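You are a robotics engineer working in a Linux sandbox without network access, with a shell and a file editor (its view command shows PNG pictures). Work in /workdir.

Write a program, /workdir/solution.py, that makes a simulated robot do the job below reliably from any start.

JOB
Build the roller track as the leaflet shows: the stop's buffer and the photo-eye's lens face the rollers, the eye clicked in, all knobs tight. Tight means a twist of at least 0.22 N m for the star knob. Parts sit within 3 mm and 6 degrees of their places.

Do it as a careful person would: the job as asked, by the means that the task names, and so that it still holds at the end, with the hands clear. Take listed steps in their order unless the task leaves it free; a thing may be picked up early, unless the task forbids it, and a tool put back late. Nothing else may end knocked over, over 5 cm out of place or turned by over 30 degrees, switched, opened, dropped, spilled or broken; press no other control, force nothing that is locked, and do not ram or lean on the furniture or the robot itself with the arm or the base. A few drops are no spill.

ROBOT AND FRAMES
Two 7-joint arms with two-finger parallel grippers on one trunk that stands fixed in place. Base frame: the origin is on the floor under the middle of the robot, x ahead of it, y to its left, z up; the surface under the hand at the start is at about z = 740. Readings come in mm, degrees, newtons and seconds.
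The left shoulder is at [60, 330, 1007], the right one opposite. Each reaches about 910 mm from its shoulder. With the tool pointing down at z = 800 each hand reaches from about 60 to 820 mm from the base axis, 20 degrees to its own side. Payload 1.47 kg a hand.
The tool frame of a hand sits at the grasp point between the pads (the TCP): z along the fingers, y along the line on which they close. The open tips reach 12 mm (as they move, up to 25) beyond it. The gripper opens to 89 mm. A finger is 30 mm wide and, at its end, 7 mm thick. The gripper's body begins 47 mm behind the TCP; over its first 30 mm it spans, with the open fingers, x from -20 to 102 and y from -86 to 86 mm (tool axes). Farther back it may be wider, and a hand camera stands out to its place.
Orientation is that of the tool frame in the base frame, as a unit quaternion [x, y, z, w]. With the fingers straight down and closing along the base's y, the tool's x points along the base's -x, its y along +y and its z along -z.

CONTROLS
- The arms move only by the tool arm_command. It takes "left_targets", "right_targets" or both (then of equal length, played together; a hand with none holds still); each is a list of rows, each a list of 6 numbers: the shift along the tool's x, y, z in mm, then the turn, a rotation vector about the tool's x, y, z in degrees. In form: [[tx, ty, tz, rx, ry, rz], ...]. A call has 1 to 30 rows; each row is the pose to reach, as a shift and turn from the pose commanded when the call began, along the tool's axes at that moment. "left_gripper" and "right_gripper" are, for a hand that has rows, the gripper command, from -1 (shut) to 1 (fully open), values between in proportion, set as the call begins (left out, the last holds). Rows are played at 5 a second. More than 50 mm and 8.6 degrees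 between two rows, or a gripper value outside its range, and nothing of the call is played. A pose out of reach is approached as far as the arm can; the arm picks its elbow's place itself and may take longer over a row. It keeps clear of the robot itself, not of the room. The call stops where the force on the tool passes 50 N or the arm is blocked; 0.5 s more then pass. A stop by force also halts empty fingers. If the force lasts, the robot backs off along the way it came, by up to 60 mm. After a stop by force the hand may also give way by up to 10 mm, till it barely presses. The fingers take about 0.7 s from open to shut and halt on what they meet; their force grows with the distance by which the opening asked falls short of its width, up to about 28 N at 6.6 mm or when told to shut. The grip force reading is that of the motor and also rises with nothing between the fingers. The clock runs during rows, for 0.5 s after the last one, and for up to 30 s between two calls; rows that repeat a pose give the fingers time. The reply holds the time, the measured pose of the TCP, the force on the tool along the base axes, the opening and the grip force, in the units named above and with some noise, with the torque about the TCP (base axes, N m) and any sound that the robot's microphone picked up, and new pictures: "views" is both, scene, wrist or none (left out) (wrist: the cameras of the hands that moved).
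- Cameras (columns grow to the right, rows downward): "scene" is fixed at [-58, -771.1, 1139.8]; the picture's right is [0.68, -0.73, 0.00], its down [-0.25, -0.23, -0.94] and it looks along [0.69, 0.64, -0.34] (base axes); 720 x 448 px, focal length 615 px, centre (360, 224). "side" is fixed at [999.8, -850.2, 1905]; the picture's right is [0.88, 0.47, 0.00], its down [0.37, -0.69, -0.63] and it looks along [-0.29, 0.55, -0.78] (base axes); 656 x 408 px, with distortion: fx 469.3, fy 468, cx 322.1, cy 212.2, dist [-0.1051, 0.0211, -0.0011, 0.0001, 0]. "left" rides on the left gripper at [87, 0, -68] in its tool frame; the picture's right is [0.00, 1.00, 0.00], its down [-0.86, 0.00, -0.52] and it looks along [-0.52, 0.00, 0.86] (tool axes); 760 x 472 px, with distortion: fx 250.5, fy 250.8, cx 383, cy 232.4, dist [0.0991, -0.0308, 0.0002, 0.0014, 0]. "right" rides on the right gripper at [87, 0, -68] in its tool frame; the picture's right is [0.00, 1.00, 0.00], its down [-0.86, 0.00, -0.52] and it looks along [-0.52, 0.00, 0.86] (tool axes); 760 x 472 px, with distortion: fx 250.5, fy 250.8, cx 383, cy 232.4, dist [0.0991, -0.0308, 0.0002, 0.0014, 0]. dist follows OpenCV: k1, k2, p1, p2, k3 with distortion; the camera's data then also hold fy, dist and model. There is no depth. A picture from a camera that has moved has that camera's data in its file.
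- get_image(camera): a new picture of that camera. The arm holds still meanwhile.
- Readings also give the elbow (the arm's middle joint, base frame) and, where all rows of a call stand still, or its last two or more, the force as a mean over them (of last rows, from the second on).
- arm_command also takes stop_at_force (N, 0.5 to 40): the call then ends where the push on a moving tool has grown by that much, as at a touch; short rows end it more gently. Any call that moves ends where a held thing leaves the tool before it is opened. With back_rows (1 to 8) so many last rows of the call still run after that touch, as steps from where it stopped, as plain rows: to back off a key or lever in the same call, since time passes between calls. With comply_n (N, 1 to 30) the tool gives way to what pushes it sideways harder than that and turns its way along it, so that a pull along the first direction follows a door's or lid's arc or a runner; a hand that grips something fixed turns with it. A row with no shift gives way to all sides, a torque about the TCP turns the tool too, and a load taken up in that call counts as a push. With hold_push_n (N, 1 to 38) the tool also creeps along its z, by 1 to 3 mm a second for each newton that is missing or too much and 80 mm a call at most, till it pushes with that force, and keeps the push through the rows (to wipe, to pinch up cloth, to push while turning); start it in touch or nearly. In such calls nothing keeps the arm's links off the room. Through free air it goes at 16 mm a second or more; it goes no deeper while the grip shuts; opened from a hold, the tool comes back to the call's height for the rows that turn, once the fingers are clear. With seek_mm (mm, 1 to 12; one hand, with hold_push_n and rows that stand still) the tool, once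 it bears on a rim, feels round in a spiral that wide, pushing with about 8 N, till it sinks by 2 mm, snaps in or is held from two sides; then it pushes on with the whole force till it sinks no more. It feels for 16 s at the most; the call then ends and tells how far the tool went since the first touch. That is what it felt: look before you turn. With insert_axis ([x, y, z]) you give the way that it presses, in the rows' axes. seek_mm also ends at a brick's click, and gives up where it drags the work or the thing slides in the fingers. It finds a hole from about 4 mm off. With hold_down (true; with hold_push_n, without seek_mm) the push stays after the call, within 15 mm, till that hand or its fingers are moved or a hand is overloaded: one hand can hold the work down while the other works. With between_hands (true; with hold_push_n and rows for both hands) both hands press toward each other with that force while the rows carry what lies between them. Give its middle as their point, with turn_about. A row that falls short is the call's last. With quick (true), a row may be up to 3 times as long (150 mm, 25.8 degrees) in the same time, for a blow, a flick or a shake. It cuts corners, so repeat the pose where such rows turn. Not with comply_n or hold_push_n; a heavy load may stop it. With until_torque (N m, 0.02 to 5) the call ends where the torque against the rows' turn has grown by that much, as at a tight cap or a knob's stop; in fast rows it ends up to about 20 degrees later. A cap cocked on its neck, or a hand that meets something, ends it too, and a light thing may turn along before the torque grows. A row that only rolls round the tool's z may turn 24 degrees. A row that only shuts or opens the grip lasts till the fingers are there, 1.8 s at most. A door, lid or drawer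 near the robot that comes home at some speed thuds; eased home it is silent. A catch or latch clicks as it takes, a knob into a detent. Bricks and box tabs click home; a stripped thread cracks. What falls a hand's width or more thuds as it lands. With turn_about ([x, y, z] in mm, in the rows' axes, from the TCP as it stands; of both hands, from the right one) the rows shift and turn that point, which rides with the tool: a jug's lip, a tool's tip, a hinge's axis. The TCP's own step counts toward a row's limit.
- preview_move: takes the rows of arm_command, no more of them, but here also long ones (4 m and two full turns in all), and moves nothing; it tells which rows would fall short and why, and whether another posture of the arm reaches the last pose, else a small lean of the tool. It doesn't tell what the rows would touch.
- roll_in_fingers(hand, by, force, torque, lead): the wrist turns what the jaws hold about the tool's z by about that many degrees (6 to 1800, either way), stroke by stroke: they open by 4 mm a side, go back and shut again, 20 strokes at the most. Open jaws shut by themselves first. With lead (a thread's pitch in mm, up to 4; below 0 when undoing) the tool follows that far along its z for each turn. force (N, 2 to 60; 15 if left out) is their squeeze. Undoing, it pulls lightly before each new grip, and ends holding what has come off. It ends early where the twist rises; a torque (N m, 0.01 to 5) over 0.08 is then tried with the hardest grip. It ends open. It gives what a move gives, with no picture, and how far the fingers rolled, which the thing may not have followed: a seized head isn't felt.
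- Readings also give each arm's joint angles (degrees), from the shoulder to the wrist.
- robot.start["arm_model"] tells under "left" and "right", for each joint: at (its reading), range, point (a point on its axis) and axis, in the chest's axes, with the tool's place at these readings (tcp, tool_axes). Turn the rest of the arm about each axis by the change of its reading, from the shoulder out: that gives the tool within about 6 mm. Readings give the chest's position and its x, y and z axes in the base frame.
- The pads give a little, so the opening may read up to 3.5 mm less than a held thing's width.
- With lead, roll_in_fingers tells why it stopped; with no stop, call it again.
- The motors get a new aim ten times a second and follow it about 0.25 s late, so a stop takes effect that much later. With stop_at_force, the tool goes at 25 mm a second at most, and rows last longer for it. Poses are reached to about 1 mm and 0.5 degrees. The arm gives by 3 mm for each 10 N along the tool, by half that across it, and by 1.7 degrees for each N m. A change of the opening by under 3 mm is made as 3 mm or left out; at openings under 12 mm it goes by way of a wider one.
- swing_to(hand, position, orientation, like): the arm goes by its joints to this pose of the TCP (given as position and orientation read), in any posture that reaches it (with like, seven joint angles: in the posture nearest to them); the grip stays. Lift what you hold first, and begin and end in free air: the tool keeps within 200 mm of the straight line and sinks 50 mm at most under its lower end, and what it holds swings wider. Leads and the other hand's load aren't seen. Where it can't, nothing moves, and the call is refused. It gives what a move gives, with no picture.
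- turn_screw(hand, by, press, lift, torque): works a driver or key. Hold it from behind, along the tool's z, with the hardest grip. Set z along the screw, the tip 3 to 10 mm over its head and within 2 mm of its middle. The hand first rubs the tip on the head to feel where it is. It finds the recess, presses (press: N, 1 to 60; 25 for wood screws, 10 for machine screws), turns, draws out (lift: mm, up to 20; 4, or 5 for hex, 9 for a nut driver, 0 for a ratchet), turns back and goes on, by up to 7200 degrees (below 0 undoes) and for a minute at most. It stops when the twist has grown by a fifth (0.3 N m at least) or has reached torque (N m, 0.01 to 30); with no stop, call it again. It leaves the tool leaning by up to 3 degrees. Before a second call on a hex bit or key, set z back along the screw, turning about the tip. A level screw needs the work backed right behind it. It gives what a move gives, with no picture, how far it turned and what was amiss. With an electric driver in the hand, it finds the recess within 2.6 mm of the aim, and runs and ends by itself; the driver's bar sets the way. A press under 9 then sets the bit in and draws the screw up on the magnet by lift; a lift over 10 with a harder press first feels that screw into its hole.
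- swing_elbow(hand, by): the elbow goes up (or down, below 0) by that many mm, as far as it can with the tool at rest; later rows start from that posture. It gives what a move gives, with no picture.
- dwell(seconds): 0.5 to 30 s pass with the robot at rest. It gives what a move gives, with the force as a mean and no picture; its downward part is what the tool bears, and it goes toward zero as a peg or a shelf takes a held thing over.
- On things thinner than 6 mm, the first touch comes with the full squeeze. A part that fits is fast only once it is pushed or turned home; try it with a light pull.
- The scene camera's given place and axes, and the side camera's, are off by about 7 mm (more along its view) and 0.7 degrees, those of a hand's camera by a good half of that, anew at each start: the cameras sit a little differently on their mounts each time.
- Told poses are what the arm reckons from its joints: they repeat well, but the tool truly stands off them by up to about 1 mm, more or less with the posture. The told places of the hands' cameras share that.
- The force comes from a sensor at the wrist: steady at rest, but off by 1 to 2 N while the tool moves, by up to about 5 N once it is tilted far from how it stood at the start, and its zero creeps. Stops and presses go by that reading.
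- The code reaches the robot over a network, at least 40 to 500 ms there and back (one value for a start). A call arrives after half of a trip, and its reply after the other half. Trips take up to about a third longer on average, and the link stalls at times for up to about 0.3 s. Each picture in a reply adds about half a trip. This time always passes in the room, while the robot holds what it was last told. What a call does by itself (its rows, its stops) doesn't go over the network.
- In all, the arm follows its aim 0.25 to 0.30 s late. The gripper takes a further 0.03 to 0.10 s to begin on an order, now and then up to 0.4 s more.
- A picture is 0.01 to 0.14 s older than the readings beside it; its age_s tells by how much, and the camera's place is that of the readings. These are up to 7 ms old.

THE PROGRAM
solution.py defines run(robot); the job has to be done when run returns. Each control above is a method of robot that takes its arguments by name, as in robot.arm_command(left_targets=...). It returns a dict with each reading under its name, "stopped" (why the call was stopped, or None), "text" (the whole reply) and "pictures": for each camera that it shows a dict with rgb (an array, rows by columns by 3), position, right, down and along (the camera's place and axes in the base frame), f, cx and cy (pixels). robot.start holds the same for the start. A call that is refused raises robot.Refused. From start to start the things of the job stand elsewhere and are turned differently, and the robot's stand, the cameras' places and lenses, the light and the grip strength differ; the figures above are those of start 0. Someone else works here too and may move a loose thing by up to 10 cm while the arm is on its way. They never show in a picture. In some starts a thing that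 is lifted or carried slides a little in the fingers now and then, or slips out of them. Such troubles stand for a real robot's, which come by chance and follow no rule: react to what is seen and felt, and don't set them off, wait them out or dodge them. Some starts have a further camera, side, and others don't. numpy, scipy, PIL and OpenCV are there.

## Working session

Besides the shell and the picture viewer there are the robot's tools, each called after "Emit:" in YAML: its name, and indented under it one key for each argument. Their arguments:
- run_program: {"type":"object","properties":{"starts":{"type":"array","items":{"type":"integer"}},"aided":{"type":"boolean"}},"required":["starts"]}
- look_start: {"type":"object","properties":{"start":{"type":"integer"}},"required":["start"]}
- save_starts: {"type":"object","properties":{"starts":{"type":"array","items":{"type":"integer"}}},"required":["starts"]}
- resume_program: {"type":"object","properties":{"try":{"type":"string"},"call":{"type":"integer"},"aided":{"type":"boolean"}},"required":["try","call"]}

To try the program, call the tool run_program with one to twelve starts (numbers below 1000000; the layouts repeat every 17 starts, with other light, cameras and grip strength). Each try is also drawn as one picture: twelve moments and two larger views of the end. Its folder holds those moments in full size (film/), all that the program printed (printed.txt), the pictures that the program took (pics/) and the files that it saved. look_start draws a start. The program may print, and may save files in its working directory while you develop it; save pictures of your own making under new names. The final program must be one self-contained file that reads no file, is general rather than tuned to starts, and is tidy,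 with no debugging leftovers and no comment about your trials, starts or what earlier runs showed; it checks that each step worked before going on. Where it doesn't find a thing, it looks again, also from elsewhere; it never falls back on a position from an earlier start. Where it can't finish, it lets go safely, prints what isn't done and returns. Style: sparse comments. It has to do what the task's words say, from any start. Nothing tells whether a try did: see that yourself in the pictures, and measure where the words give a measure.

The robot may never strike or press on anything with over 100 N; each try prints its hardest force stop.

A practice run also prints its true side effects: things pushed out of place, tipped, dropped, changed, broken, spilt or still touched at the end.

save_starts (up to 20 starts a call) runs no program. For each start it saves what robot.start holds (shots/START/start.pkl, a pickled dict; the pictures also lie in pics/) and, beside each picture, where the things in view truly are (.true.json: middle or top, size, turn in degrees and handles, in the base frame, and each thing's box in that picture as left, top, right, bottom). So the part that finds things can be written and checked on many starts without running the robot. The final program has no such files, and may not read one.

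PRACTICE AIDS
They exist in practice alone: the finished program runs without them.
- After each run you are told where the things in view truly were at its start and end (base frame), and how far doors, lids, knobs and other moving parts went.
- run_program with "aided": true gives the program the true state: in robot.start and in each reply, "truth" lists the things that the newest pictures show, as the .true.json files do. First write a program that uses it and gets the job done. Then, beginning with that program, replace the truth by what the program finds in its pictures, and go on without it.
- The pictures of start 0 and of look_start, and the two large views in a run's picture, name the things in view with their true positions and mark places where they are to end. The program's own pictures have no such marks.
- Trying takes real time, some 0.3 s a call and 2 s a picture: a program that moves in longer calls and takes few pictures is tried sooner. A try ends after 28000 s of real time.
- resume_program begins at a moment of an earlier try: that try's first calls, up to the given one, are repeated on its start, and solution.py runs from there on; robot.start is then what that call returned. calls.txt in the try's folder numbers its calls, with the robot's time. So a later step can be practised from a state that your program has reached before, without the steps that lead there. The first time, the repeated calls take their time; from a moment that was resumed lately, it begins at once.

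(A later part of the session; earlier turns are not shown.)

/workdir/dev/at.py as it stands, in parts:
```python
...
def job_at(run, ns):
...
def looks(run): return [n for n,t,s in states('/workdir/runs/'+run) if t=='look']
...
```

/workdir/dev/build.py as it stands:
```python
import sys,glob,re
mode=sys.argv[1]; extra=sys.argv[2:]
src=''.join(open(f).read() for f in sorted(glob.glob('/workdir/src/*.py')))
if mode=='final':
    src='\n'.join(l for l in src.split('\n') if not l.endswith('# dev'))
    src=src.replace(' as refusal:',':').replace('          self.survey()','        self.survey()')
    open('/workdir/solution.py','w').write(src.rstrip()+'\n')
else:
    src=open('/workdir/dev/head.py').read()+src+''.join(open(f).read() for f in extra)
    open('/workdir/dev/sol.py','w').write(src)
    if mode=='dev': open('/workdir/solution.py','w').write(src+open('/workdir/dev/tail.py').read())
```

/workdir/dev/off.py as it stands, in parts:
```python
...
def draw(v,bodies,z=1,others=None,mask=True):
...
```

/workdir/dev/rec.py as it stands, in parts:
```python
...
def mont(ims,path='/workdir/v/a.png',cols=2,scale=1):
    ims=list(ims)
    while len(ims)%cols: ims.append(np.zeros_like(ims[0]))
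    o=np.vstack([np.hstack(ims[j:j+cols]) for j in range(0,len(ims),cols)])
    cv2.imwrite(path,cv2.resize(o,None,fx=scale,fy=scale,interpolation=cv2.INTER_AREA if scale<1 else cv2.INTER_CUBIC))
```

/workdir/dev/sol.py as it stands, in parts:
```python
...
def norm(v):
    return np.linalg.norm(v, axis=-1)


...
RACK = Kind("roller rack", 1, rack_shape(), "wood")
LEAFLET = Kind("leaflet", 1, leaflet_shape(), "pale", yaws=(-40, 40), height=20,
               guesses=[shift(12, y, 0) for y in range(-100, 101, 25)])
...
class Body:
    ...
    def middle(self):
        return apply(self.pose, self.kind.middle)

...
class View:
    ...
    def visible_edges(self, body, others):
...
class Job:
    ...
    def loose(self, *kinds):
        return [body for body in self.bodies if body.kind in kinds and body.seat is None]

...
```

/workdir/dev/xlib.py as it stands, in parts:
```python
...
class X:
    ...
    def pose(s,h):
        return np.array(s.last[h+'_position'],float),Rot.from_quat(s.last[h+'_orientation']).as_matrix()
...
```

Emit:
run_program:
  starts: [136,138,144,146]

```text
start 136: the program ran to its end; ended at 1768 s after 798 calls; force stops 0; side effects: none; picture: runs/017_start136/film.png
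truly, at the start (base frame, mm): track frame middle [562.0, 77.0, 802.0], turned -91.0 degrees; steel roller middle [599.0, 388.0, 770.0], turned 8.0 degrees; rubber roller middle [799.0, 453.0, 759.0], turned -150.0 degrees; steel roller middle [480.0, 372.0, 770.0], turned 8.0 degrees; steel roller middle [658.0, 396.0, 770.0], turned 8.0 degrees; steel roller middle [539.0, 380.0, 770.0], turned 8.0 degrees; end stop middle [340.0, -146.0, 773.0], turned 178.0 degrees; guide rail middle [570.0, -495.0, 749.0], turned -3.0 degrees; spacer middle [508.0, -150.0, 756.0], turned -97.0 degrees; spacer middle [396.0, -112.0, 756.0], turned -71.0 degrees; guide rail middle [617.0, -232.0, 749.0], turned 180.0 degrees; spacer middle [589.0, -436.0, 756.0], turned 98.0 degrees; spacer middle [655.0, -326.0, 756.0], turned 77.0 degrees; photo-eye middle [689.0, -164.0, 750.0], turned -47.0 degrees; star knob middle [561.0, -134.0, 755.0], turned 72.0 degrees; star knob middle [597.0, -304.0, 755.0], turned 97.0 degrees
truly, at the end (base frame, mm): track frame middle [562.0, 77.0, 802.0], turned -91.0 degrees; steel roller middle [540.0, 97.0, 793.0], turned -90.0 degrees; rubber roller middle [540.0, 157.0, 793.0], turned 89.0 degrees; steel roller middle [539.0, 37.0, 793.0], turned 90.0 degrees; steel roller middle [538.0, -22.0, 793.0], turned 89.0 degrees; steel roller middle [541.0, 217.0, 793.0], turned 89.0 degrees; end stop middle [538.0, -72.0, 799.0], turned -90.0 degrees; guide rail middle [629.0, 96.0, 843.0], turned 89.0 degrees; spacer middle [631.0, 186.0, 818.0], turned -51.0 degrees; spacer middle [424.0, 27.0, 750.0], turned 0.0 degrees; guide rail middle [450.0, 98.0, 836.0], turned -91.0 degrees; spacer middle [450.0, 188.0, 818.0], turned 122.0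 degrees; spacer middle [629.0, 6.0, 818.0], turned 121.0 degrees; photo-eye middle [666.0, -42.0, 813.0], turned -90.0 degrees; star knob middle [630.0, 186.0, 874.0], turned 146.0 degrees; star knob middle [792.0, -208.0, 759.0], turned -92.0 degrees
1 the steel roller slipped out
3 the rubber roller slipped out
5 the end stop slipped out
6 the photo-eye slipped out
7 the spacer slipped out
9 the spacer slipped out
9 the spacer was not where it had been
10 the spacer was not where it had been
10 the spacer was not where it had been
10 the spacer was not where it had been
10 the spacer was not where it had been
10 the spacer was not where it had been
10 the spacer was not where it had been
10 the spacer was not where it had been
GAVE UP 10
11 the guide rail slipped out
12 the guide rail slipped out
13 the star knob slipped out
14 the star knob slipped out
15 the star knob slipped out
16 the star knob cannot be gripped
16 the star knob cannot be gripped
16 the star knob cannot be gripped
16 the star knob cannot be gripped
16 the star knob cannot be gripped
16 the star knob cannot be gripped
16 the star knob cannot be gripped
GAVE UP 16

start 138: the program ran to its end; ended at 1784 s after 841 calls; force stops 0; side effects: none; picture: runs/017_start138/film.png
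truly, at the start (base frame, mm): track frame middle [509.0, -55.0, 802.0], turned -87.0 degrees; steel roller middle [591.0, 313.0, 770.0], turned -4.0 degrees; rubber roller middle [807.0, 249.0, 762.0], turned -93.0 degrees; steel roller middle [397.0, 323.0, 759.0], turned 179.0 degrees; steel roller middle [651.0, 309.0, 770.0], turned -4.0 degrees; steel roller middle [531.0, 316.0, 770.0], turned -4.0 degrees; end stop middle [341.0, 22.0, 773.0], turned 178.0 degrees; guide rail middle [506.0, -288.0, 749.0], turned 1.0 degrees; spacer middle [742.0, -524.0, 756.0], turned 49.0 degrees; spacer middle [338.0, -219.0, 756.0], turned 75.0 degrees; guide rail middle [502.0, -356.0, 749.0], turned 4.0 degrees; spacer middle [719.0, -371.0, 756.0], turned 160.0 degrees; spacer middle [642.0, -486.0, 756.0], turned -7.0 degrees; photo-eye middle [665.0, -570.0, 750.0], turned 83.0 degrees; star knob middle [428.0, -467.0, 755.0], turned 14.0 degrees; star knob middle [791.0, -361.0, 755.0], turned 166.0 degrees
truly, at the end (base frame, mm): track frame middle [509.0, -55.0, 802.0], turned -87.0 degrees; steel roller middle [478.0, 84.0, 793.0], turned -87.0 degrees; rubber roller middle [482.0, 24.0, 793.0], turned -87.0 degrees; steel roller middle [491.0, -155.0, 793.0], turned -87.0 degrees; steel roller middle [484.0, -36.0, 793.0], turned -87.0 degrees; steel roller middle [488.0, -96.0, 793.0], turned -87.0 degrees; end stop middle [494.0, -205.0, 799.0], turned -87.0 degrees; guide rail middle [395.0, -40.0, 843.0], turned 93.0 degrees; spacer middle [579.0, -120.0, 818.0], turned 113.0 degrees; spacer middle [570.0, 59.0, 818.0], turned 63.0 degrees; guide rail middle [574.0, -31.0, 843.0], turned 93.0 degrees; spacer middle [389.0, 50.0, 818.0], turned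 -71.0 degrees; spacer middle [399.0, -131.0, 818.0], turned 64.0 degrees; photo-eye middle [619.0, -167.0, 813.0], turned -87.0 degrees; star knob middle [569.0, 59.0, 874.0], turned 62.0 degrees; star knob middle [579.0, -121.0, 874.0], turned -56.0 degrees
1 the steel roller slipped out
3 the rubber roller slipped out
3 the rubber roller is no longer between the fingers
5 the end stop slipped out
6 the photo-eye slipped out
6 the photo-eye slipped out
7 the spacer slipped out
9 the spacer slipped out
11 the guide rail slipped out
12 the guide rail slipped out
13 the star knob slipped out
14 the star knob slipped out
15 the star knob slipped out
16 the star knob slipped out

start 144: the program ran to its end; ended at 2908 s after 1186 calls; force stops 0; side effects: track spacer0 on the floor; picture: runs/017_start144/film.png
truly, at the start (base frame, mm): track frame middle [582.0, -11.0, 802.0], turned -89.0 degrees; steel roller middle [513.0, 328.0, 770.0], turned -7.0 degrees; rubber roller middle [720.0, 304.0, 762.0], turned -100.0 degrees; steel roller middle [394.0, 343.0, 770.0], turned -7.0 degrees; steel roller middle [573.0, 321.0, 770.0], turned -7.0 degrees; steel roller middle [454.0, 336.0, 770.0], turned -7.0 degrees; end stop middle [396.0, 15.0, 773.0], turned 165.0 degrees; guide rail middle [565.0, -236.0, 749.0], turned -4.0 degrees; spacer middle [369.0, -113.0, 756.0], turned -101.0 degrees; spacer middle [559.0, -429.0, 756.0], turned 131.0 degrees; guide rail middle [609.0, -348.0, 749.0], turned -175.0 degrees; spacer middle [407.0, -551.0, 756.0], turned -129.0 degrees; spacer middle [646.0, -427.0, 756.0], turned 150.0 degrees; photo-eye middle [502.0, -483.0, 750.0], turned 7.0 degrees; star knob middle [599.0, -519.0,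 755.0], turned -41.0 degrees; star knob middle [431.0, -322.0, 755.0], turned 140.0 degrees
truly, at the end (base frame, mm): track frame middle [582.0, -11.0, 802.0], turned -89.0 degrees; steel roller middle [558.0, 9.0, 793.0], turned -89.0 degrees; rubber roller middle [557.0, 68.0, 793.0], turned -89.0 degrees; steel roller middle [560.0, -51.0, 793.0], turned -89.0 degrees; steel roller middle [560.0, -112.0, 793.0], turned -89.0 degrees; steel roller middle [557.0, 128.0, 793.0], turned -89.0 degrees; end stop middle [561.0, -161.0, 799.0], turned -89.0 degrees; guide rail middle [469.0, 8.0, 837.0], turned 91.0 degrees; spacer middle [664.0, -1718.0, 16.0], turned 169.0 degrees; spacer middle [650.0, -81.0, 818.0], turned 146.0 degrees; guide rail middle [648.0, 10.0, 843.0], turned -90.0 degrees; spacer middle [467.0, 98.0, 818.0], turned -7.0 degrees; spacer middle [647.0, 100.0, 818.0], turned 166.0 degrees; photo-eye middle [688.0, -128.0, 813.0], turned -89.0 degrees; star knob middle [647.0, 100.0, 874.0], turned 5.0 degrees; star knob middle [467.0, 98.0, 874.0], turned -152.0 degrees
1 the steel roller slipped out
3 the rubber roller slipped out
5 the guide rail is no longer between the fingers
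5 the end stop slipped out
5 the fingers met something
5 the fingers met something
5 the fingers missed the end stop
6 the photo-eye slipped out
7 the spacer slipped out
9 the spacer slipped out
10 no spacer was found
10 no spacer was found
10 no spacer was found
10 no spacer was found
10 no spacer was found
10 no spacer was found
10 no spacer was found
GAVE UP 10
11 the guide rail slipped out
12 the guide rail slipped out
13 the star knob slipped out
14 the star knob slipped out
15 the star knob slipped out
16 the star knob slipped out

start 146: the program ran to its end; ended at 2992 s after 1216 calls; force stops 0; side effects: none; picture: runs/017_start146/film.png
truly, at the start (base frame, mm): track frame middle [546.0, -73.0, 802.0], turned -95.0 degrees; steel roller middle [417.0, 227.0, 759.0], turned -3.0 degrees; rubber roller middle [727.0, 280.0, 770.0], turned -8.0 degrees; steel roller middle [489.0, 314.0, 770.0], turned -8.0 degrees; steel roller middle [667.0, 288.0, 770.0], turned -8.0 degrees; steel roller middle [549.0, 306.0, 770.0], turned -8.0 degrees; end stop middle [379.0, -50.0, 773.0], turned 0.0 degrees; guide rail middle [499.0, -284.0, 749.0], turned 1.0 degrees; spacer middle [339.0, -129.0, 756.0], turned 111.0 degrees; spacer middle [471.0, -571.0, 756.0], turned 128.0 degrees; guide rail middle [513.0, -347.0, 749.0], turned 3.0 degrees; spacer middle [774.0, -388.0, 756.0], turned 91.0 degrees; spacer middle [401.0, -590.0, 756.0], turned -135.0 degrees; photo-eye middle [492.0, -465.0, 750.0], turned -66.0 degrees; star knob middle [627.0, -560.0, 755.0], turned -110.0 degrees; star knob middle [605.0, -450.0, 755.0], turned 108.0 degrees
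truly, at the end (base frame, mm): track frame middle [546.0, -73.0, 802.0], turned -95.0 degrees; steel roller middle [536.0, 68.0, 793.0], turned -95.0 degrees; rubber roller middle [530.0, 8.0, 793.0], turned -95.0 degrees; steel roller middle [520.0, -111.0, 793.0], turned -95.0 degrees; steel roller middle [514.0, -170.0, 793.0], turned -95.0 degrees; steel roller middle [525.0, -51.0, 793.0], turned -95.0 degrees; end stop middle [509.0, -220.0, 799.0], turned -95.0 degrees; guide rail middle [436.0, -43.0, 837.0], turned 85.0 degrees; spacer middle [191.0, -102.0, 56.0], turned 138.0 degrees; spacer middle [623.0, 31.0, 818.0], turned 153.0 degrees; guide rail middle [614.0, -60.0, 843.0], turned 85.0 degrees; spacer middle [444.0, 46.0, 818.0], turned -155.0 degrees; spacer middle [606.0, -148.0, 818.0], turned -66.0 degrees; photo-eye middle [640.0, -200.0, 813.0], turned -95.0 degrees; star knob middle [443.0, 47.0, 874.0], turned 76.0 degrees; star knob middle [427.0, -132.0, 874.0], turned 68.0 degrees
1 the steel roller slipped out
3 the rubber roller slipped out
4 the steel roller was not where it had been
5 the end stop slipped out
6 the photo-eye slipped out
6 the photo-eye slipped out
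6 a move was refused
7 the spacer was not where it had been
7 the spacer slipped out
9 the spacer slipped out
10 no spacer was found
10 no spacer was found
10 no spacer was found
10 no spacer was found
10 no spacer was found
10 no spacer was found
10 no spacer was found
GAVE UP 10
11 the guide rail slipped out
12 the guide rail slipped out
13 the star knob slipped out
14 the star knob slipped out
15 the star knob slipped out
16 the star knob slipped out
```

```bash
cd /workdir; ls runs | tail -8; cat dev/lv; grep -n "SETBACK\|GAVE\|MISCHIEF\|search" runs/017_start136/log.txt | head -90
```

```text
016_start136
016_start138
016_start141
016_start144
017_start136
017_start138
017_start144
017_start146
#!/usr/bin/env python3
import sys,re
run,a,b=sys.argv[1],int(sys.argv[2]),int(sys.argv[3]); ex=r' \? |route|support|\]   frame |elbow|above|stop (left|right) stopped.*force on the tool|rival'+('|'+sys.argv[4] if len(sys.argv)>4 else '')
for l in open(f'/workdir/runs/{run}/log.txt'):
    m=re.match(r'\[(\d+) \d+\]',l)
    if m and a<=int(m[1])<=b and not re.search(ex,l): print(re.sub(r' +',' ',re.sub(r'^\[(\d+) \d+\]',r'\1',l.rstrip()))[:150])
238:[59 152] MISCHIEF steel roller 66.45 [-0.01  0.04  3.52]
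239:[62 157] SETBACK the steel roller slipped out
248:[71 173] search steel roller [592.82 387.5  774.73] [ 1.  0. 12.] None 0.77
364:[112 260] MISCHIEF rubber roller 66.45 [ 0.13 -0.06  3.38]
365:[115 265] SETBACK the rubber roller slipped out
371:[124 280] search rubber roller [820.27 464.73 759.5 ] [-0. -0. 34.] None 0.84
549:[165 362] MISCHIEF end stop 50.54 [ -0.92 -19.35  -0.05]
550:[168 366] SETBACK the end stop slipped out
573:[180 388] search end stop [ 352.82 -136.38  773.01] [ -0.  -0. 171.] None 0.83
604:[212 466] MISCHIEF photo-eye 91.98 [19.4  -8.33  0.19]
606:[215 472] SETBACK the photo-eye slipped out
620:[224 486] search photo-eye [ 690.48 -186.46  750.  ] [ 124.    7. -124.] None 0.90
677:[275 601] MISCHIEF spacer 59.12 [ -1.35 -30.4   -0.22]
678:[278 606] SETBACK the spacer slipped out
690:[291 630] search spacer [424.2   26.69 750.01] [90.  0.  0.] None 0.73
733:[335 718] MISCHIEF spacer 52.06 [ -9.93 -13.42  -0.18]
734:[338 723] SETBACK the spacer slipped out
743:[347 738] search spacer [ 622.29 -451.92  750.  ] [78. 53. 53.] None 0.64
759:[356 763] search spacer [424.68  26.14 750.  ] [90.  0.  0.] None 0.62
760:[356 763] SETBACK the spacer was not where it had been
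878:[411 883] search spacer [424.44  26.04 750.  ] [  1. 127. 127.] None 0.70
879:[411 883] SETBACK the spacer was not where it had been
901:[426 918] search spacer [424.67  26.18 750.  ] [90. -0. -0.] None 0.74
902:[426 918] SETBACK the spacer was not where it had been
922:[442 954] search spacer [424.76  26.99 750.  ] [  0. 127. 127.] None 0.68
923:[442 954] SETBACK the spacer was not where it had been
943:[457 989] search spacer [424.38  26.68 750.  ] [   0. -127. -127.] None 0.64
944:[457 989] SETBACK the spacer was not where it had been
964:[472 1023] search spacer [424.63  26.67 750.  ] [90.  0.  0.] None 0.70
965:[472 1023] SETBACK the spacer was not where it had been
984:[488 1059] search spacer [424.53  26.4  750.  ] [90. -0. -0.] None 0.75
985:[488 1059] SETBACK the spacer was not where it had been
1005:[503 1094] search spacer [424.45  26.47 750.  ] [  0. 127. 127.] None 0.70
1006:[503 1094] SETBACK the spacer was not where it had been
1007:[503 1094] GAVE UP 10
1015:[517 1121] MISCHIEF guide rail 51.12 [-14.52  -0.09   0.06]
1016:[520 1125] SETBACK the guide rail slipped out
1030:[529 1141] search guide rail [ 616.72 -195.46  749.05] [ -0.  -0. 171.] None 0.91
1059:[554 1197] MISCHIEF guide rail 73.18 [-5.47  0.61  0.23]
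1060:[557 1202] SETBACK the guide rail slipped out
1073:[566 1216] search guide rail [ 606.59 -253.22  749.06] [ -0.   0. 171.] None 0.94
1105:[600 1288] MISCHIEF star knob 97.98 [-15.86  15.5   -0.28]
1106:[603 1294] SETBACK the star knob slipped out
1117:[615 1316] search star knob [ 385.94 -248.76  754.82] [-180.   -0.   -0.] None 0.71
1153:[643 1375] MISCHIEF star knob 77.54 [-22.02  21.29   0.3 ]
1155:[646 1381] SETBACK the star knob slipped out
1164:[655 1397] search star knob [ 645.84 -231.18  758.84] [ 59.  75. -59.] None 0.67
1245:[680 1451] MISCHIEF star knob 70.31 [  3.94 -33.87   0.25]
1246:[683 1457] SETBACK the star knob slipped out
1255:[692 1473] search star knob [ 800.33 -206.53  755.57] [ 5. 63. -4.] None 0.48
1404:[744 1595] search star knob [ 790.96 -208.47  758.71] [ 1. 90. -1.] None 0.61
1405:[744 1595] SETBACK the star knob cannot be gripped
1421:[753 1620] search star knob [ 790.86 -207.94  758.84] [ 2. 90. -2.] None 0.63
1422:[753 1620] SETBACK the star knob cannot be gripped
1437:[761 1646] search star knob [ 790.66 -208.36  758.71] [ 1. 90. -1.] None 0.61
1438:[761 1646] SETBACK the star knob cannot be gripped
1453:[769 1671] search star knob [ 790.72 -208.3   758.71] [ 2. 90. -2.] None 0.64
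1454:[769 1671] SETBACK the star knob cannot be gripped
1470:[777 1697] search star knob [ 790.76 -208.02  758.84] [ 2. 90. -2.] None 0.62
1471:[777 1697] SETBACK the star knob cannot be gripped
1487:[786 1725] search star knob [ 791.02 -208.03  758.84] [ 2. 90. -2.] None 0.65
1488:[786 1725] SETBACK the star knob cannot be gripped
1504:[794 1750] search star knob [ 790.8  -207.92  758.84] [ 2. 90. -2.] None 0.61
1505:[794 1750] SETBACK the star knob cannot be gripped
1506:[794 1750] GAVE UP 16
```

View /workdir/runs/017_start136/film.png

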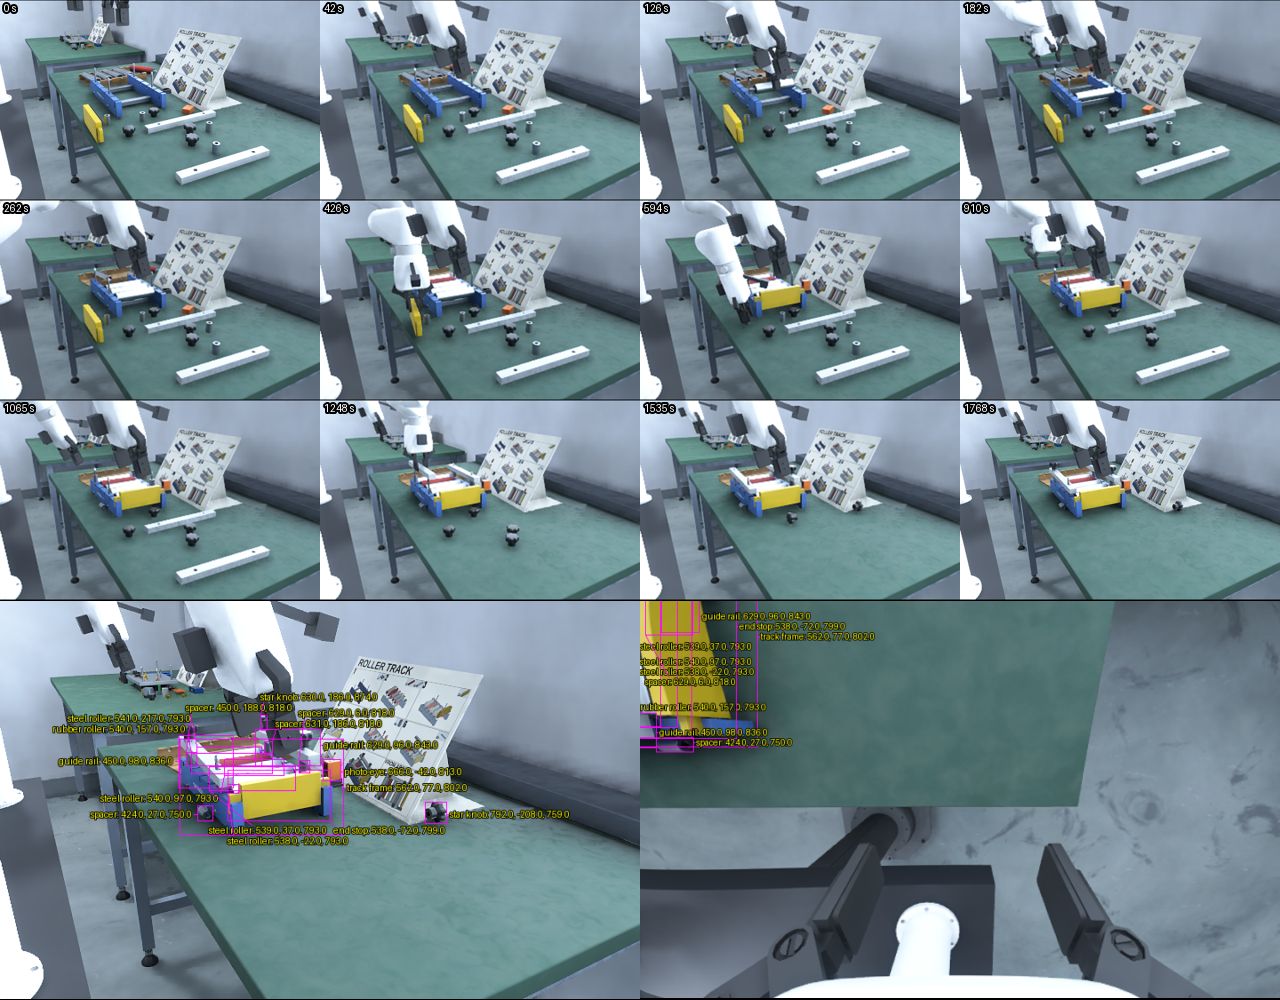

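```bash
cd /workdir; dev/lv 017_start136 338 360; echo ....; dev/lv 017_start136 395 428; echo; sed -n 860,880p runs/017_start136/log.txt | cut -c1-170
```

```text
338 SETBACK the spacer slipped out
347 inspected guide rail [ 569.84 -494.8 749.3 ] [-0.25 0.09 0.06]
347 inspected star knob [ 598.31 -304.58 754.84] [-0.07 0.17 -0. ]
347 inspected star knob [ 560.78 -365.47 754.84] [-0.23 0.01 -0. ]
347 search spacer [ 622.29 -451.92 750. ] [78. 53. 53.] None 0.64
347 move spacer [-110. -90. 78.] right cost 32.72 from [424.2 26.69 750.01] to [ 370. -315. 750.] lean 7.00
349 seen spacer 0.00 [0. 0. 0.] [-0. 0. 0.]
356 search spacer [424.68 26.14 750. ] [90. 0. 0.] None 0.62
356 SETBACK the spacer was not where it had been
358 move spacer [-110. -90. 78.] right cost 27.97 from [ 622.29 -451.92 750. ] to [ 370. -315. 750.] lean 0.00
....
395 lowered (0, 0, 0) left -1.07 of 63 [ 0.08 0.01 -1.07] [-0.4 0.3 0. ] [ 0. -0.06 -0.09]
398 verify spacer 0.79 [-0.68 0.44 -1.19] [-0.08 -0.13 -0. ]
398 move spacer [ 70. -90. 78.] right cost 33.19 from [424.68 26.14 750. ] to [ 370. -315. 750.] lean 7.00
403 seen spacer 0.00 [0. 0. 0.] [-0. -0. 0.]
411 search spacer [424.44 26.04 750. ] [ 1. 127. 127.] None 0.70
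411 SETBACK the spacer was not where it had been
413 move spacer [ 70. -90. 78.] right cost 34.52 from [424.44 26.04 750. ] to [ 370. -315. 750.] lean 0.00
418 seen spacer 0.00 [0. 0. 0.] [-0. -0. -0.]
426 search spacer [424.67 26.18 750. ] [90. -0. -0.] None 0.74
426 SETBACK the spacer was not where it had been
428 move spacer [ 70. -90. 78.] right cost 33.19 from [424.67 26.18 750. ] to [ 370. -315. 750.] lean 7.00

[398 851] move spacer [ 70. -90.  78.] right cost 33.19 from [424.68  26.14 750.  ] to [ 370. -315.  750.] lean 7.00
[398 851]   elbow right [-56. -60. 108. 121. -24.  -0.  94.]
[399 854]   elbow flipped right [-108.  -26.  171.  113.  -96.   39.  133.]
[401 861]   route right [414.18  26.06 830.25] inward 0 height 875 gap 15.45 12
[403 865]    ? spacer [396.68 -10.86 756.  ] up 1.00 hunch 0.27 fit 0.00
[403 865]    ? spacer [380.89 -16.06 750.  ] up 0.00 hunch 0.32 fit 0.00
[403 865]   seen spacer 0.00 [0. 0. 0.] [-0. -0.  0.]
[403 865]   route right [ 370. -400. 1000.] inward 0 height 800 gap 7.12 13
[405 871]   route left [415.04 118.75 895.  ] inward 0 height 800 gap 15.30 15
[407 876]   route left [386.26  58.14 895.  ] inward 0 height 800 gap 55.23 9
[409 880]   route left [331.85  18.85 895.  ] inward 0 height 800 gap 74.07 9
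[411 883]    ? spacer [420.19  20.9  756.  ] up 1.00 hunch 0.22 fit 0.29
[411 883]    ? spacer [485.91 -11.12 756.  ] up 1.00 hunch 0.10 fit 0.37
[411 883]    ? spacer [587.75 135.93 756.  ] up 1.00 hunch 0.38 fit 0.02
[411 883]    ? spacer [424.44  26.04 750.  ] up -0.00 hunch 0.42 fit 0.70
[411 883]    ? spacer [602.97 144.9  750.  ] up -0.00 hunch 0.43 fit 0.04
[411 883]    ? spacer [592.9   71.46 750.  ] up -0.00 hunch 0.43 fit 0.27
[411 883]    ? spacer [557.88  72.92 750.  ] up 0.00 hunch 0.31 fit 0.04
[411 883] search spacer [424.44  26.04 750.  ] [  1. 127. 127.] None 0.70
[411 883] SETBACK the spacer was not where it had been
[413 890] move spacer [ 70. -90.  78.] right cost 34.52 from [424.44  26.04 750.  ] to [ 370. -315.  750.] lean 0.00
```

```bash
cd /workdir; for r in 138 144 146; do echo == $r; grep "SETBACK\|GAVE\|MISCHIEF\|search\|refused\|shift\|aside" runs/017_start$r/log.txt | grep -v "nothing" | sed 's/  */ /g' | cut -c1-150; done
```

```text
== 138
[60 162] MISCHIEF steel roller 87.80 [-0.13 0.02 -5.79]
[63 167] SETBACK the steel roller slipped out
[72 186] search steel roller [531.37 316.2 770.32] [ 0. 0. 176.] None 0.56
[113 280] MISCHIEF rubber roller 91.65 [ 0.05 -0.01 -4.48]
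[116 284] SETBACK the rubber roller slipped out
[125 302] search rubber roller [804.64 248.86 762.81] [ 1. 1. 83.] None 0.87
[130 316] SETBACK the rubber roller is no longer between the fingers
[179 420] MISCHIEF end stop 95.20 [-0.11 0.05 0.01]
[182 425] SETBACK the end stop slipped out
[194 449] search end stop [338.83 39.02 773. ] [ -0. -0. -180.] None 0.88
[232 551] MISCHIEF photo-eye 81.72 [ -0.44 -16.74 0.1 ]
[235 556] SETBACK the photo-eye slipped out
[244 573] search photo-eye [ 718.04 -567.77 755. ] [89. 13. 13.] None 0.93
[284 680] SETBACK the photo-eye slipped out
[293 697] search photo-eye [425.78 168.12 750. ] [-110. 30. 110.] None 0.90
[353 838] MISCHIEF spacer 97.77 [-22.26 -13.63 -0.11]
[356 843] SETBACK the spacer slipped out
[366 861] search spacer [ 664.55 -463.08 750. ] [ 30. 110. 110.] None 0.65
[408 948] MISCHIEF spacer 82.04 [-19.08 -17.26 -0.01]
[411 954] SETBACK the spacer slipped out
[420 970] search spacer [ 695.59 -461.73 750. ] [ 89. -12. -12.] None 0.72
[492 1126] MISCHIEF guide rail 66.81 [30.26 2.16 0.18]
[495 1132] SETBACK the guide rail slipped out
[506 1150] search guide rail [ 503.97 -343.84 749.07] [ 0. -0. 3.] None 0.92
[532 1203] MISCHIEF guide rail 94.07 [-14.99 -0.11 -0.14]
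[535 1208] SETBACK the guide rail slipped out
[544 1224] search guide rail [ 503.57 -336.96 749.05] [ -0. 0. 178.] None 0.94
[595 1311] MISCHIEF star knob 64.87 [ 6.11 -20.13 0.16]
[598 1316] SETBACK the star knob slipped out
[607 1332] search star knob [ 365.12 -474.54 754.82] [-180. -0. -0.] None 0.75
[633 1389] MISCHIEF star knob 73.98 [ 16.48 -18.09 0.11]
[636 1394] SETBACK the star knob slipped out
[645 1410] search star knob [ 746.81 -394.58 754.81] [-180. -0. -0.] None 0.75
[671 1478] MISCHIEF star knob 60.34 [ 24.9 -16.08 -0.12]
[674 1484] SETBACK the star knob slipped out
[684 1504] search star knob [ 501.28 -420.67 754.8 ] [-180. -0. -0.] None 0.71
[758 1646] MISCHIEF star knob 96.93 [ 22.2 -25.21 -0.18]
[761 1652] SETBACK the star knob slipped out
[772 1672] search star knob [ 581.17 -456.88 758.71] [-57. 76. 57.] None 0.63
== 144
[59 154] MISCHIEF steel roller 74.37 [ 0.05 0.11 -3.6 ]
[62 159] SETBACK the steel roller slipped out
[72 178] search steel roller [393.53 343.01 770.46] [ 0. 0. 173.] None 0.78
[114 260] MISCHIEF rubber roller 97.46 [ 0.05 0.04 -5.5 ]
[117 265] SETBACK the rubber roller slipped out
[126 281] search rubber roller [720.63 327.36 762.25] [ 1. 1. 77.] None 0.89
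[158 344] aside guide rail [np.float64(1.0818266523470106), np.float64(inf)] 16.19 [ 685. -270. 749.]
[164 356] SETBACK the guide rail is no longer between the fingers
[182 393] MISCHIEF end stop 85.78 [ 0.41 2.21 -0.24]
[185 398] SETBACK the end stop slipped out
[194 412] search end stop [409.76 -22.04 750.17] [115. -8. 130.] None 0.91
[199 434] SETBACK the fingers met something
[214 468] SETBACK the fingers met something
[224 488] search end stop [413.23 -25.08 750.17] [115. -8. 130.] None 0.88
[224 488] shift spacer right 12.59 [ 700. -510. 756.]
[245 542] SETBACK the fingers missed the end stop
[360 812] MISCHIEF photo-eye 71.43 [ 0.12 0.09 -0.04]
[363 816] SETBACK the photo-eye slipped out
[373 832] search photo-eye [ 529.12 -524.49 750. ] [ 44. 82. -44.] None 0.91
[423 943] MISCHIEF spacer 96.24 [-19.76 -0.83 0.11]
[426 948] SETBACK the spacer slipped out
[523 1200] MISCHIEF spacer 71.43 [-17.83 15.53 0.12]
[526 1205] SETBACK the spacer slipped out
[535 1220] search spacer [ 533.92 -514.66 750. ] [ 78. -52. -52.] None 0.69
[609 1398] SETBACK no spacer was found
[657 1557] SETBACK no spacer was found
[707 1712] SETBACK no spacer was found
[755 1867] SETBACK no spacer was found
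[803 2022] SETBACK no spacer was found
[852 2177] SETBACK no spacer was found
[902 2336] SETBACK no spacer was found
[902 2336] GAVE UP 10
[914 2381] MISCHIEF guide rail 82.49 [-7.08 -0.92 0.13]
[917 2386] SETBACK the guide rail slipped out
[926 2402] search guide rail [ 611.27 -366.51 749.07] [-0. -0. -1.] None 0.94
[951 2450] MISCHIEF guide rail 91.90 [ 4.9 -0.38 -0.01]
[954 2454] SETBACK the guide rail slipped out
[963 2469] search guide rail [ 652.48 -235.23 749.06] [ -0. 0. 176.] None 0.94
[990 2520] MISCHIEF star knob 68.88 [-13.07 -9.1 0.14]
[993 2525] SETBACK the star knob slipped out
[1003 2542] search star knob [ 750.94 -654.87 755.58] [ 58. 42. -94.] None 0.64
[1028 2590] MISCHIEF star knob 93.23 [-17.9 -18.97 -0.31]
[1031 2596] SETBACK the star knob slipped out
[1041 2613] search star knob [ 346.16 -295.06 754.8 ] [-180. 0. 0.] None 0.66
[1067 2669] MISCHIEF star knob 93.47 [-25.03 -15.28 0.02]
[1070 2674] SETBACK the star knob slipped out
[1079 2689] search star knob [ 673.32 -589.3 754.81] [-180. 0. 0.] None 0.76
[1152 2838] MISCHIEF star knob 98.15 [16.67 6.66 0.23]
[1155 2843] SETBACK the star knob slipped out
[1167 2868] search star knob [ 694.88 -685.5 755.54] [ 29. 59. -53.] None 0.72
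== 146
[59 155] MISCHIEF steel roller 70.59 [-0.03 0.14 -6.03]
[62 160] SETBACK the steel roller slipped out
[72 179] search steel roller [490.96 312.8 779.91] [ -0. -0. 165.] None 0.85
[114 267] MISCHIEF rubber roller 51.39 [ 0.06 0.16 -3.71]
[117 272] SETBACK the rubber roller slipped out
[126 290] search rubber roller [725.78 277.9 770.58] [ 0. 0. 172.] None 0.90
[145 333] SETBACK the steel roller was not where it had been
[163 370] aside guide rail [np.float64(1.0816351010845324), np.float64(inf)] 16.19 [370. 210. 749.]
[185 414] MISCHIEF end stop 98.56 [ -0.09 -21.12 0.03]
[188 420] SETBACK the end stop slipped out
[198 438] search end stop [341.1 -58.28 750.19] [ -5. -83. -5.] None 0.87
[279 639] MISCHIEF photo-eye 98.21 [-0.05 -0.21 0.03]
[282 644] SETBACK the photo-eye slipped out
[291 662] search photo-eye [ 487.77 -467.99 750. ] [-88. 55. 88.] None 0.91
[313 710] SETBACK the photo-eye slipped out
[322 728] search photo-eye [ 450.4 -473.33 750. ] [-21. 88. 21.] None 0.86
[334 759] SETBACK a move was refused
[438 1005] SETBACK the spacer was not where it had been
[449 1046] MISCHIEF spacer 72.78 [ 0.01 0.03 -0. ]
[452 1051] SETBACK the spacer slipped out
[461 1067] search spacer [ 771.77 -384.29 750. ] [90. 8. 8.] None 0.69
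[508 1163] MISCHIEF spacer 75.31 [15.23 -4.19 -0.04]
[511 1168] SETBACK the spacer slipped out
[520 1184] search spacer [ 780.13 -477.54 750. ] [90. 2. 2.] None 0.71
[611 1407] SETBACK no spacer was found
[659 1560] SETBACK no spacer was found
[707 1717] SETBACK no spacer was found
[756 1866] SETBACK no spacer was found
[805 2018] SETBACK no spacer was found
[853 2171] SETBACK no spacer was found
[901 2326] SETBACK no spacer was found
[901 2326] GAVE UP 10
[913 2371] MISCHIEF guide rail 67.18 [ 5.6 0.13 -0.23]
[916 2376] SETBACK the guide rail slipped out
[926 2393] search guide rail [ 511.87 -344.74 749.08] [ -0. -0. 176.] None 0.93
[952 2442] MISCHIEF guide rail 69.01 [ -0. -26.09 -0.12]
[955 2447] SETBACK the guide rail slipped out
[967 2471] search guide rail [351.11 208.78 753.03] [69. 69. 69.] None 0.87
[967 2471] shift guide rail right 16.01 [ 445. -390. 755.5]
[1020 2589] MISCHIEF star knob 59.37 [-6.34 17.67 0. ]
[1023 2594] SETBACK the star knob slipped out
[1032 2610] search star knob [ 578.9 -461.19 755.57] [ 86. 17. -141.] None 0.82
[1057 2666] MISCHIEF star knob 91.10 [ 8.07 -23.48 -0.05]
[1060 2671] SETBACK the star knob slipped out
[1069 2687] search star knob [ 609.73 -600.61 758.74] [ 120. 14. -120.] None 0.72
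[1095 2743] MISCHIEF star knob 52.83 [23.96 21.96 -0.2 ]
[1098 2749] SETBACK the star knob slipped out
[1107 2766] search star knob [ 639.9 -487.76 754.81] [180. 0. 0.] None 0.76
[1137 2837] MISCHIEF star knob 83.32 [11.76 16.67 0.07]
[1140 2842] SETBACK the star knob slipped out
[1150 2858] search star knob [ 571.25 -541.39 754.82] [180. -0. -0.] None 0.76
```

```bash
cd /workdir; echo 138; dev/lv 017_start138 124 140; echo; dev/lv 017_start138 244 300; echo 146;  dev/lv 017_start146 291 345 
```

```text
138
125 search rubber roller [804.64 248.86 762.81] [ 1. 1. 83.] None 0.87
125 move rubber roller [-80. 0. 53.3] left cost 9.71 from [804.64 248.86 762.81] to [480.91 24.07 793.3 ] lean 17.96
127 seen rubber roller 0.85 [ 0.22 -0.33 0.02] [-0. 0.01 -0.13]
130 close 0.81 [ 86.32 -12.37 -2.62] [-0.21 -1.69 0.15]
130 SETBACK the rubber roller is no longer between the fingers
138 inspected rubber roller [891.11 236.54 760.2 ] [-0.07 0.39 -0.01]
138 move rubber roller [-80. 0. 53.3] left cost 16.57 from [891.11 236.54 760.2 ] to [480.91 24.07 793.3 ] lean 37.00
140 seen rubber roller 0.82 [-0.22 -0.14 -0. ] [-0. -0. 0.04]

244 inspected star knob [ 653.53 -422.08 754.92] [ 0.07 0.05 -0.01]
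244 inspected spacer [ 742.72 -523.43 756. ] [ 0.08 0.37 -0.01]
244 inspected spacer [ 642.28 -485.73 756.21] [ 0.17 0.69 -0.01]
244 search photo-eye [ 718.04 -567.77 755. ] [89. 13. 13.] None 0.93
260 move photo-eye [118. 126.8 50.5] right cost 31.66 from [ 717.64 -567.85 755.01] to [347.95 188.45 755.02] lean 7.99
262 seen photo-eye 0.94 [-0.12 0.47 0. ] [0. 0. 0.03]
265 close 0.83 [-0.24 -0.38 0. ] [0.01 0. 0.07]
266 gripped 20.00 [ 0.23 -0.07 0.51] [-0.07 0.2 -0.02]
270 load 0.89 [-1.06 -0.45 -0.71] [-0.02 -0.83 0.05]
272 put down [ 0.32 -0.13 -0.03] [0. 0.5 0.4]
274 move photo-eye [118. 126.8 50.5] left cost 24.09 from [370.31 194.88 755.01] to [370. 195. 740.] lean 45.00
278 seen photo-eye 0.98 [1.86 0.17 0. ] [ 0. 0. -0.1]
281 close 0.90 [ 0.19 0.31 -0. ] [ 0. -0. 0.38]
282 gripped 20.00 [ 0.77 0.35 -0.14] [ 1.01 -0.61 0.83]
284 stop left stopped in row 23 (left hand): the held thing left the tool; the commanded pose is now the measured one [388.8 196. 850.2] [ 0.7 -0.5 0.
284 SETBACK the photo-eye slipped out
293 search photo-eye [425.78 168.12 750. ] [-110. 30. 110.] None 0.90
146
291 inspected guide rail [ 512.62 -347.14 749.23] [ 0.05 -0.13 0.02]
291 inspected star knob [ 605.29 -451. 754.91] [-0.36 0.15 -0.01]
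291 inspected star knob [ 395.88 -473.43 754.83] [0.19 0.58 0. ]
291 inspected spacer [ 470.91 -572.14 756.1 ] [ 0.06 -0.01 -0.01]
291 search photo-eye [ 487.77 -467.99 750. ] [-88. 55. 88.] None 0.91
303 move photo-eye [118. 126.8 50.5] right cost 25.65 from [ 487.73 -467.9 750.22] to [355. 0. 740.] lean 60.00
306 seen photo-eye 0.86 [ 0.67 -1.25 -0.03] [ 0. -0. -0.21]
309 close 0.89 [ 1.34 -2.1 -0.04] [ 0. 0. -0.19]
310 gripped 30.00 [-0.4 0.08 0.15] [ 0.11 0.4 -0.28]
313 text heard: thud
313 stop right stopped in row 10 (right hand): the held thing left the tool; the commanded pose is now the measured one [ 452.2 -366.3 899.6] [ 0.3 0.
313 SETBACK the photo-eye slipped out
322 inspected guide rail [ 512.49 -347.18 749.27] [-0.14 -0.04 0.04]
322 inspected star knob [ 395.93 -474.26 754.85] [ 0.05 -0.83 0.02]
322 search photo-eye [ 450.4 -473.33 750. ] [-21. 88. 21.] None 0.86
325 move photo-eye [118. 126.8 50.5] right cost 28.99 from [ 450.1 -472.79 750. ] to [355. 0. 740.] lean 60.00
327 seen photo-eye 0.92 [ 1.93 -0.11 0. ] [-0. 0. 0.44]
330 close 0.92 [2.65 1.35 0.02] [ 0.01 -0.01 0.09]
331 gripped 30.00 [-0.1 0.19 0.04] [ 0.76 0.34 -0.35]
333 text right hand out of reach, approached as far as the arm can: row 15 (row 15: the arm would meet the robot's body; short by 10.0 mm and 3.0 degr
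334 refused row 1 steps farther than a row can; nothing moved
334 SETBACK a move was refused
339 load 0.74 [ 0.28 -0.24 0.88] [-0.02 0.36 0.05]
341 put down [0.17 0.26 0.72] [0.2 0.5 0.2]
343 move photo-eye [118. 126.8 50.5] right cost 26.86 from [370.1 0.34 750. ] to [460. 165. 740.] lean 52.00
```

```bash
cd /workdir; echo 144; dev/lv 017_start144 156 172; echo; dev/lv 017_start144 194 345 'inspected'
```

```text
144
158 verify steel roller 0.88 [ 0.79 -0.39 0.2 ] [0.11 0. 0.04]
158 aside guide rail [np.float64(1.0818266523470106), np.float64(inf)] 16.19 [ 685. -270. 749.]
161 seen guide rail 0.89 [-0.64 0.12 0.01] [-0. -0. -0.06]
164 close 0.73 [ 62.52 -15.72 -0.25] [-0. 0.02 0.13]
164 SETBACK the guide rail is no longer between the fingers
172 inspected guide rail [ 650.26 -253.53 749.15] [22.38 -1.13 0.09]
172 inspected guide rail [ 609.57 -348.11 749.48] [-0.1 0.05 0.04]
172 move end stop [152. 0. 25.7] left cost 7.86 from [396.04 15.3 773.01] to [ 560.14 -163.14 765.7 ] lean 8.00

194 search end stop [409.76 -22.04 750.17] [115. -8. 130.] None 0.91
194 move end stop [152. 0. 25.7] left cost 65.38 from [409.76 -22.04 750.17] to [775. 506.89 749.02] lean 21.00
197 seen end stop 0.82 [-0.53 0.09 0.01] [ 0. -0. -0.01]
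199 SETBACK the fingers met something
209 move end stop [152. 0. 25.7] left cost 75.37 from [412.02 -23.67 750.2 ] to [775. 506.89 749.02] lean 21.00
212 seen end stop 0.83 [-0.7 -0.17 0. ] [ 0. -0. 0.05]
214 SETBACK the fingers met something
224 search end stop [413.23 -25.08 750.17] [115. -8. 130.] None 0.88
224 move end stop [152. 0. 25.7] left cost inf from [413.23 -25.08 750.17] to [ 560.14 -163.14 765.7 ] lean 15.00
224 shift spacer right 12.59 [ 700. -510. 756.]
226 seen spacer 0.89 [-0.17 0.15 0. ] [-0. 0. -0.]
229 close 0.70 [-0.17 0.18 0. ] [-0. -0. 0.]
230 gripped 19.60 [-0.06 0.58 0.04] [ 0.09 0.13 -0.19]
233 load 0.82 [ 0.15 0.03 -0.09] [ 0.02 -0.74 0.01]
235 put down [ 0.04 -0.87 0.16] [0.7 0.1 0.1]
237 move end stop [152. 0. 25.7] left cost 51.52 from [413.23 -25.08 750.17] to [706.59 441.59 749.02] lean 10.62
241 seen end stop 0.86 [-0.62 0.54 -0.01] [ 0.01 -0. -0.15]
244 close 0.71 [-1. 1.72 -0. ] [-0. -0. -1.22]
245 gripped 65.90 [-0.59 0.1 -0.26] [-0.53 0.96 -0.06]
245 SETBACK the fingers missed the end stop
255 move end stop [152. 0. 25.7] left cost 53.97 from [412.41 -24.74 750.2 ] to [610. 491.89 749.02] lean 7.00
258 seen end stop 0.83 [-0.4 1.02 -0.02] [ 0.01 -0. -0.16]
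261 close 0.85 [-1.11 0.1 0. ] [ 0.01 -0. 0.15]
262 gripped 38.10 [ 0.01 -0.04 -0.04] [-0.03 0.49 -0.3 ]
265 load 0.83 [-0.42 0.23 -1.83] [ 0.05 1.03 -0.08]
267 put down [-0.14 0.53 -0.38] [ 0.5 -0.1 -2.2]
275 move end stop [152. 0. 25.7] left cost 30.79 from [610.99 525.2 750.18] to [367.1 18. 840. ] lean 60.00
277 seen end stop 0.86 [-0.35 -0.25 0.01] [0. 0. 0.05]
280 close 0.81 [-0.23 0.12 -0.02] [ 0. -0. -0.14]
281 gripped 65.90 [ 0.08 -0.18 -0.14] [-0.35 0.65 -1.28]
285 load 0.75 [0.18 0.12 0.44] [-0.11 0.07 0.24]
287 put down [-0.02 -0.37 0.72] [-0.8 1.2 -2.9]
303 move end stop [152. 0. 25.7] right cost 30.72 from [340.72 -15.46 750.17] to [367.1 18. 840. ] lean 60.00
305 seen end stop 0.80 [ 0.54 -0.13 0.04] [-0. -0.01 0.09]
308 close 0.81 [-0.78 0.33 -0.02] [-0. -0. -0.06]
309 gripped 65.90 [0.17 0.08 0.05] [-0.39 0.08 -0.15]
312 load 0.75 [-0.13 -0.05 -0.36] [ 0.05 0.75 -0.09]
314 put down [0.38 0.05 1.17] [ 1.4 -0.2 -1.4]
325 move end stop [152. 0. 25.7] right cost 12.60 from [371.43 -15.13 840.01] to [ 560.14 -163.14 765.7 ] lean 30.00
329 seen end stop 0.88 [ 0.13 -0.2 0.01] [ 0. -0.02 0.86]
332 close 0.92 [1.85 1.76 0.02] [-0. -0.01 -1.99]
333 gripped 24.10 [-0.42 -0.09 0.39] [-0.09 -0.2 -1.37]
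337 load 0.92 [-0.2 -0.25 -0.25] [ 0.3 -0.16 -0.16]
339 load 0.95 [ 0.02 -0.06 -0.05] [-0. -0. 0.06]
341 lowered (0, 0, 0) left 0.64 of 36 [-0.01 0.65 0.64] [ 0.5 0. -1.6] [ 0.01 -0.09 0.02]
344 verify end stop 0.96 [1.05 0.34 0.38] [-0.08 0.72 -0.02]
```

```bash
cd /workdir/dev; cat at.py | head -50; cat crop.py | head -20; ls ../runs/017_start136/pics | sed -n 95,125p
```

```text
"""views with the program's state at given look calls"""
from off import *
def job_at(run, ns):
    run='/workdir/runs/'+run
    R=load(run,rgb=False); S={n:s for n,t,s in states(run) if t=='look'}; out=[]
    class Rb: start=R[0][3]
    for n in ns:
        j=Job(Rb); restore(j,S[n]); r=R[n][3]; cam=list(r['pictures'])[0]; p=r['pictures'][cam]
        p['rgb']=np.ascontiguousarray(cv2.imread(p['file'])[...,::-1])
        a=[a for a in j.arms if a.name==cam][0]; a.read(r); v=View(a,p); v.place()
        if a.load: a.load.pose=a.pose@a.held
        out.append((j,a,v))
    return out
def looks(run): return [n for n,t,s in states('/workdir/runs/'+run) if t=='look']
if __name__=='__main__':
    import sys
    L=looks(sys.argv[1]); ns=[min(L,key=lambda k:abs(k-int(n))) for n in sys.argv[2:]]; print(ns)
    mont([draw(v,[b for b in j.bodies if b.kind not in (LEAFLET,RACK)],1,j.bodies) for j,a,v in job_at(sys.argv[1],ns)])
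from at import *
import sys
def crops(run,ns,kind,z=4,h=45,pick=None):
    L=looks(run); ns=[min(L,key=lambda k:abs(k-int(n))) for n in ns]; ims=[]
    for n,(j,a,v) in zip(ns,job_at(run,ns)):
        c=j.loose(kind); b=min(c,key=lambda b:norm(b.middle()-a.pose[:3,3]))
        u,w=(v.project(b.middle())*z).astype(int); H=h*z
        cut=lambda im:cv2.copyMakeBorder(im,H,H,H,H,0)[max(w,0):max(w,0)+2*H,max(u,0):max(u,0)+2*H]
        im=cut(draw(v,[],z,mask=False)); im=np.uint8(255*(im/255.)**.6); cv2.putText(im,str(n),(3,15),0,.5,(0,255,255))
        ims.append(im)
    return ims
if __name__=='__main__':
    ims=crops(sys.argv[1],sys.argv[3:],getattr(sol,sys.argv[2]),4,42)
    ims=[cv2.resize(i,(336,336)) for i in ims]; ims+=[ims[0]*0]*(-len(ims)%4)
    cv2.imwrite('/workdir/v/a.png',np.vstack([np.hstack(ims[i:i+4]) for i in range(0,len(ims),4)]))
161_left.json
161_left.png
163_left.json
163_left.png
169_left.json
169_left.png
171_left.json
171_left.png
174_left.json
174_left.png
179_left.json
179_left.png
181_left.json
181_left.png
186_left.json
186_left.png
189_left.json
189_left.png
192_left.json
192_left.png
207_right.json
207_right.png
210_right.json
210_right.png
212_right.json
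212_right.png
216_right.json
216_right.png
219_left.json
219_left.png
222_left.json
```

```bash
cd /workdir/dev; cat > t15.py <<'E'
from at import *
import sys
run='017_start136'
out=job_at(run,[349,403,418,360]) if 360 in looks(run) else job_at(run,[349,403,418])
for j,a,v in out:
    b=min(j.loose(sol.SPACER),key=lambda b:norm(b.middle()-a.pose[:3,3])); print(b.middle(), len(v.visible_edges(b,j.bodies)[0]), len(v.visible_edges(b,[])[0]))
mont([draw(v,[b for b in j.bodies if b.kind not in (LEAFLET,RACK)],1,j.bodies) for j,a,v in out[:2]])
E
python3 build.py lib; python3 t15.py; grep -n "def mont" -A6 off.py
```

```text
[424.2   26.69 750.01] 5 76
[424.68  26.14 750.  ] 3 76
[424.44  26.04 750.  ] 33 76
```

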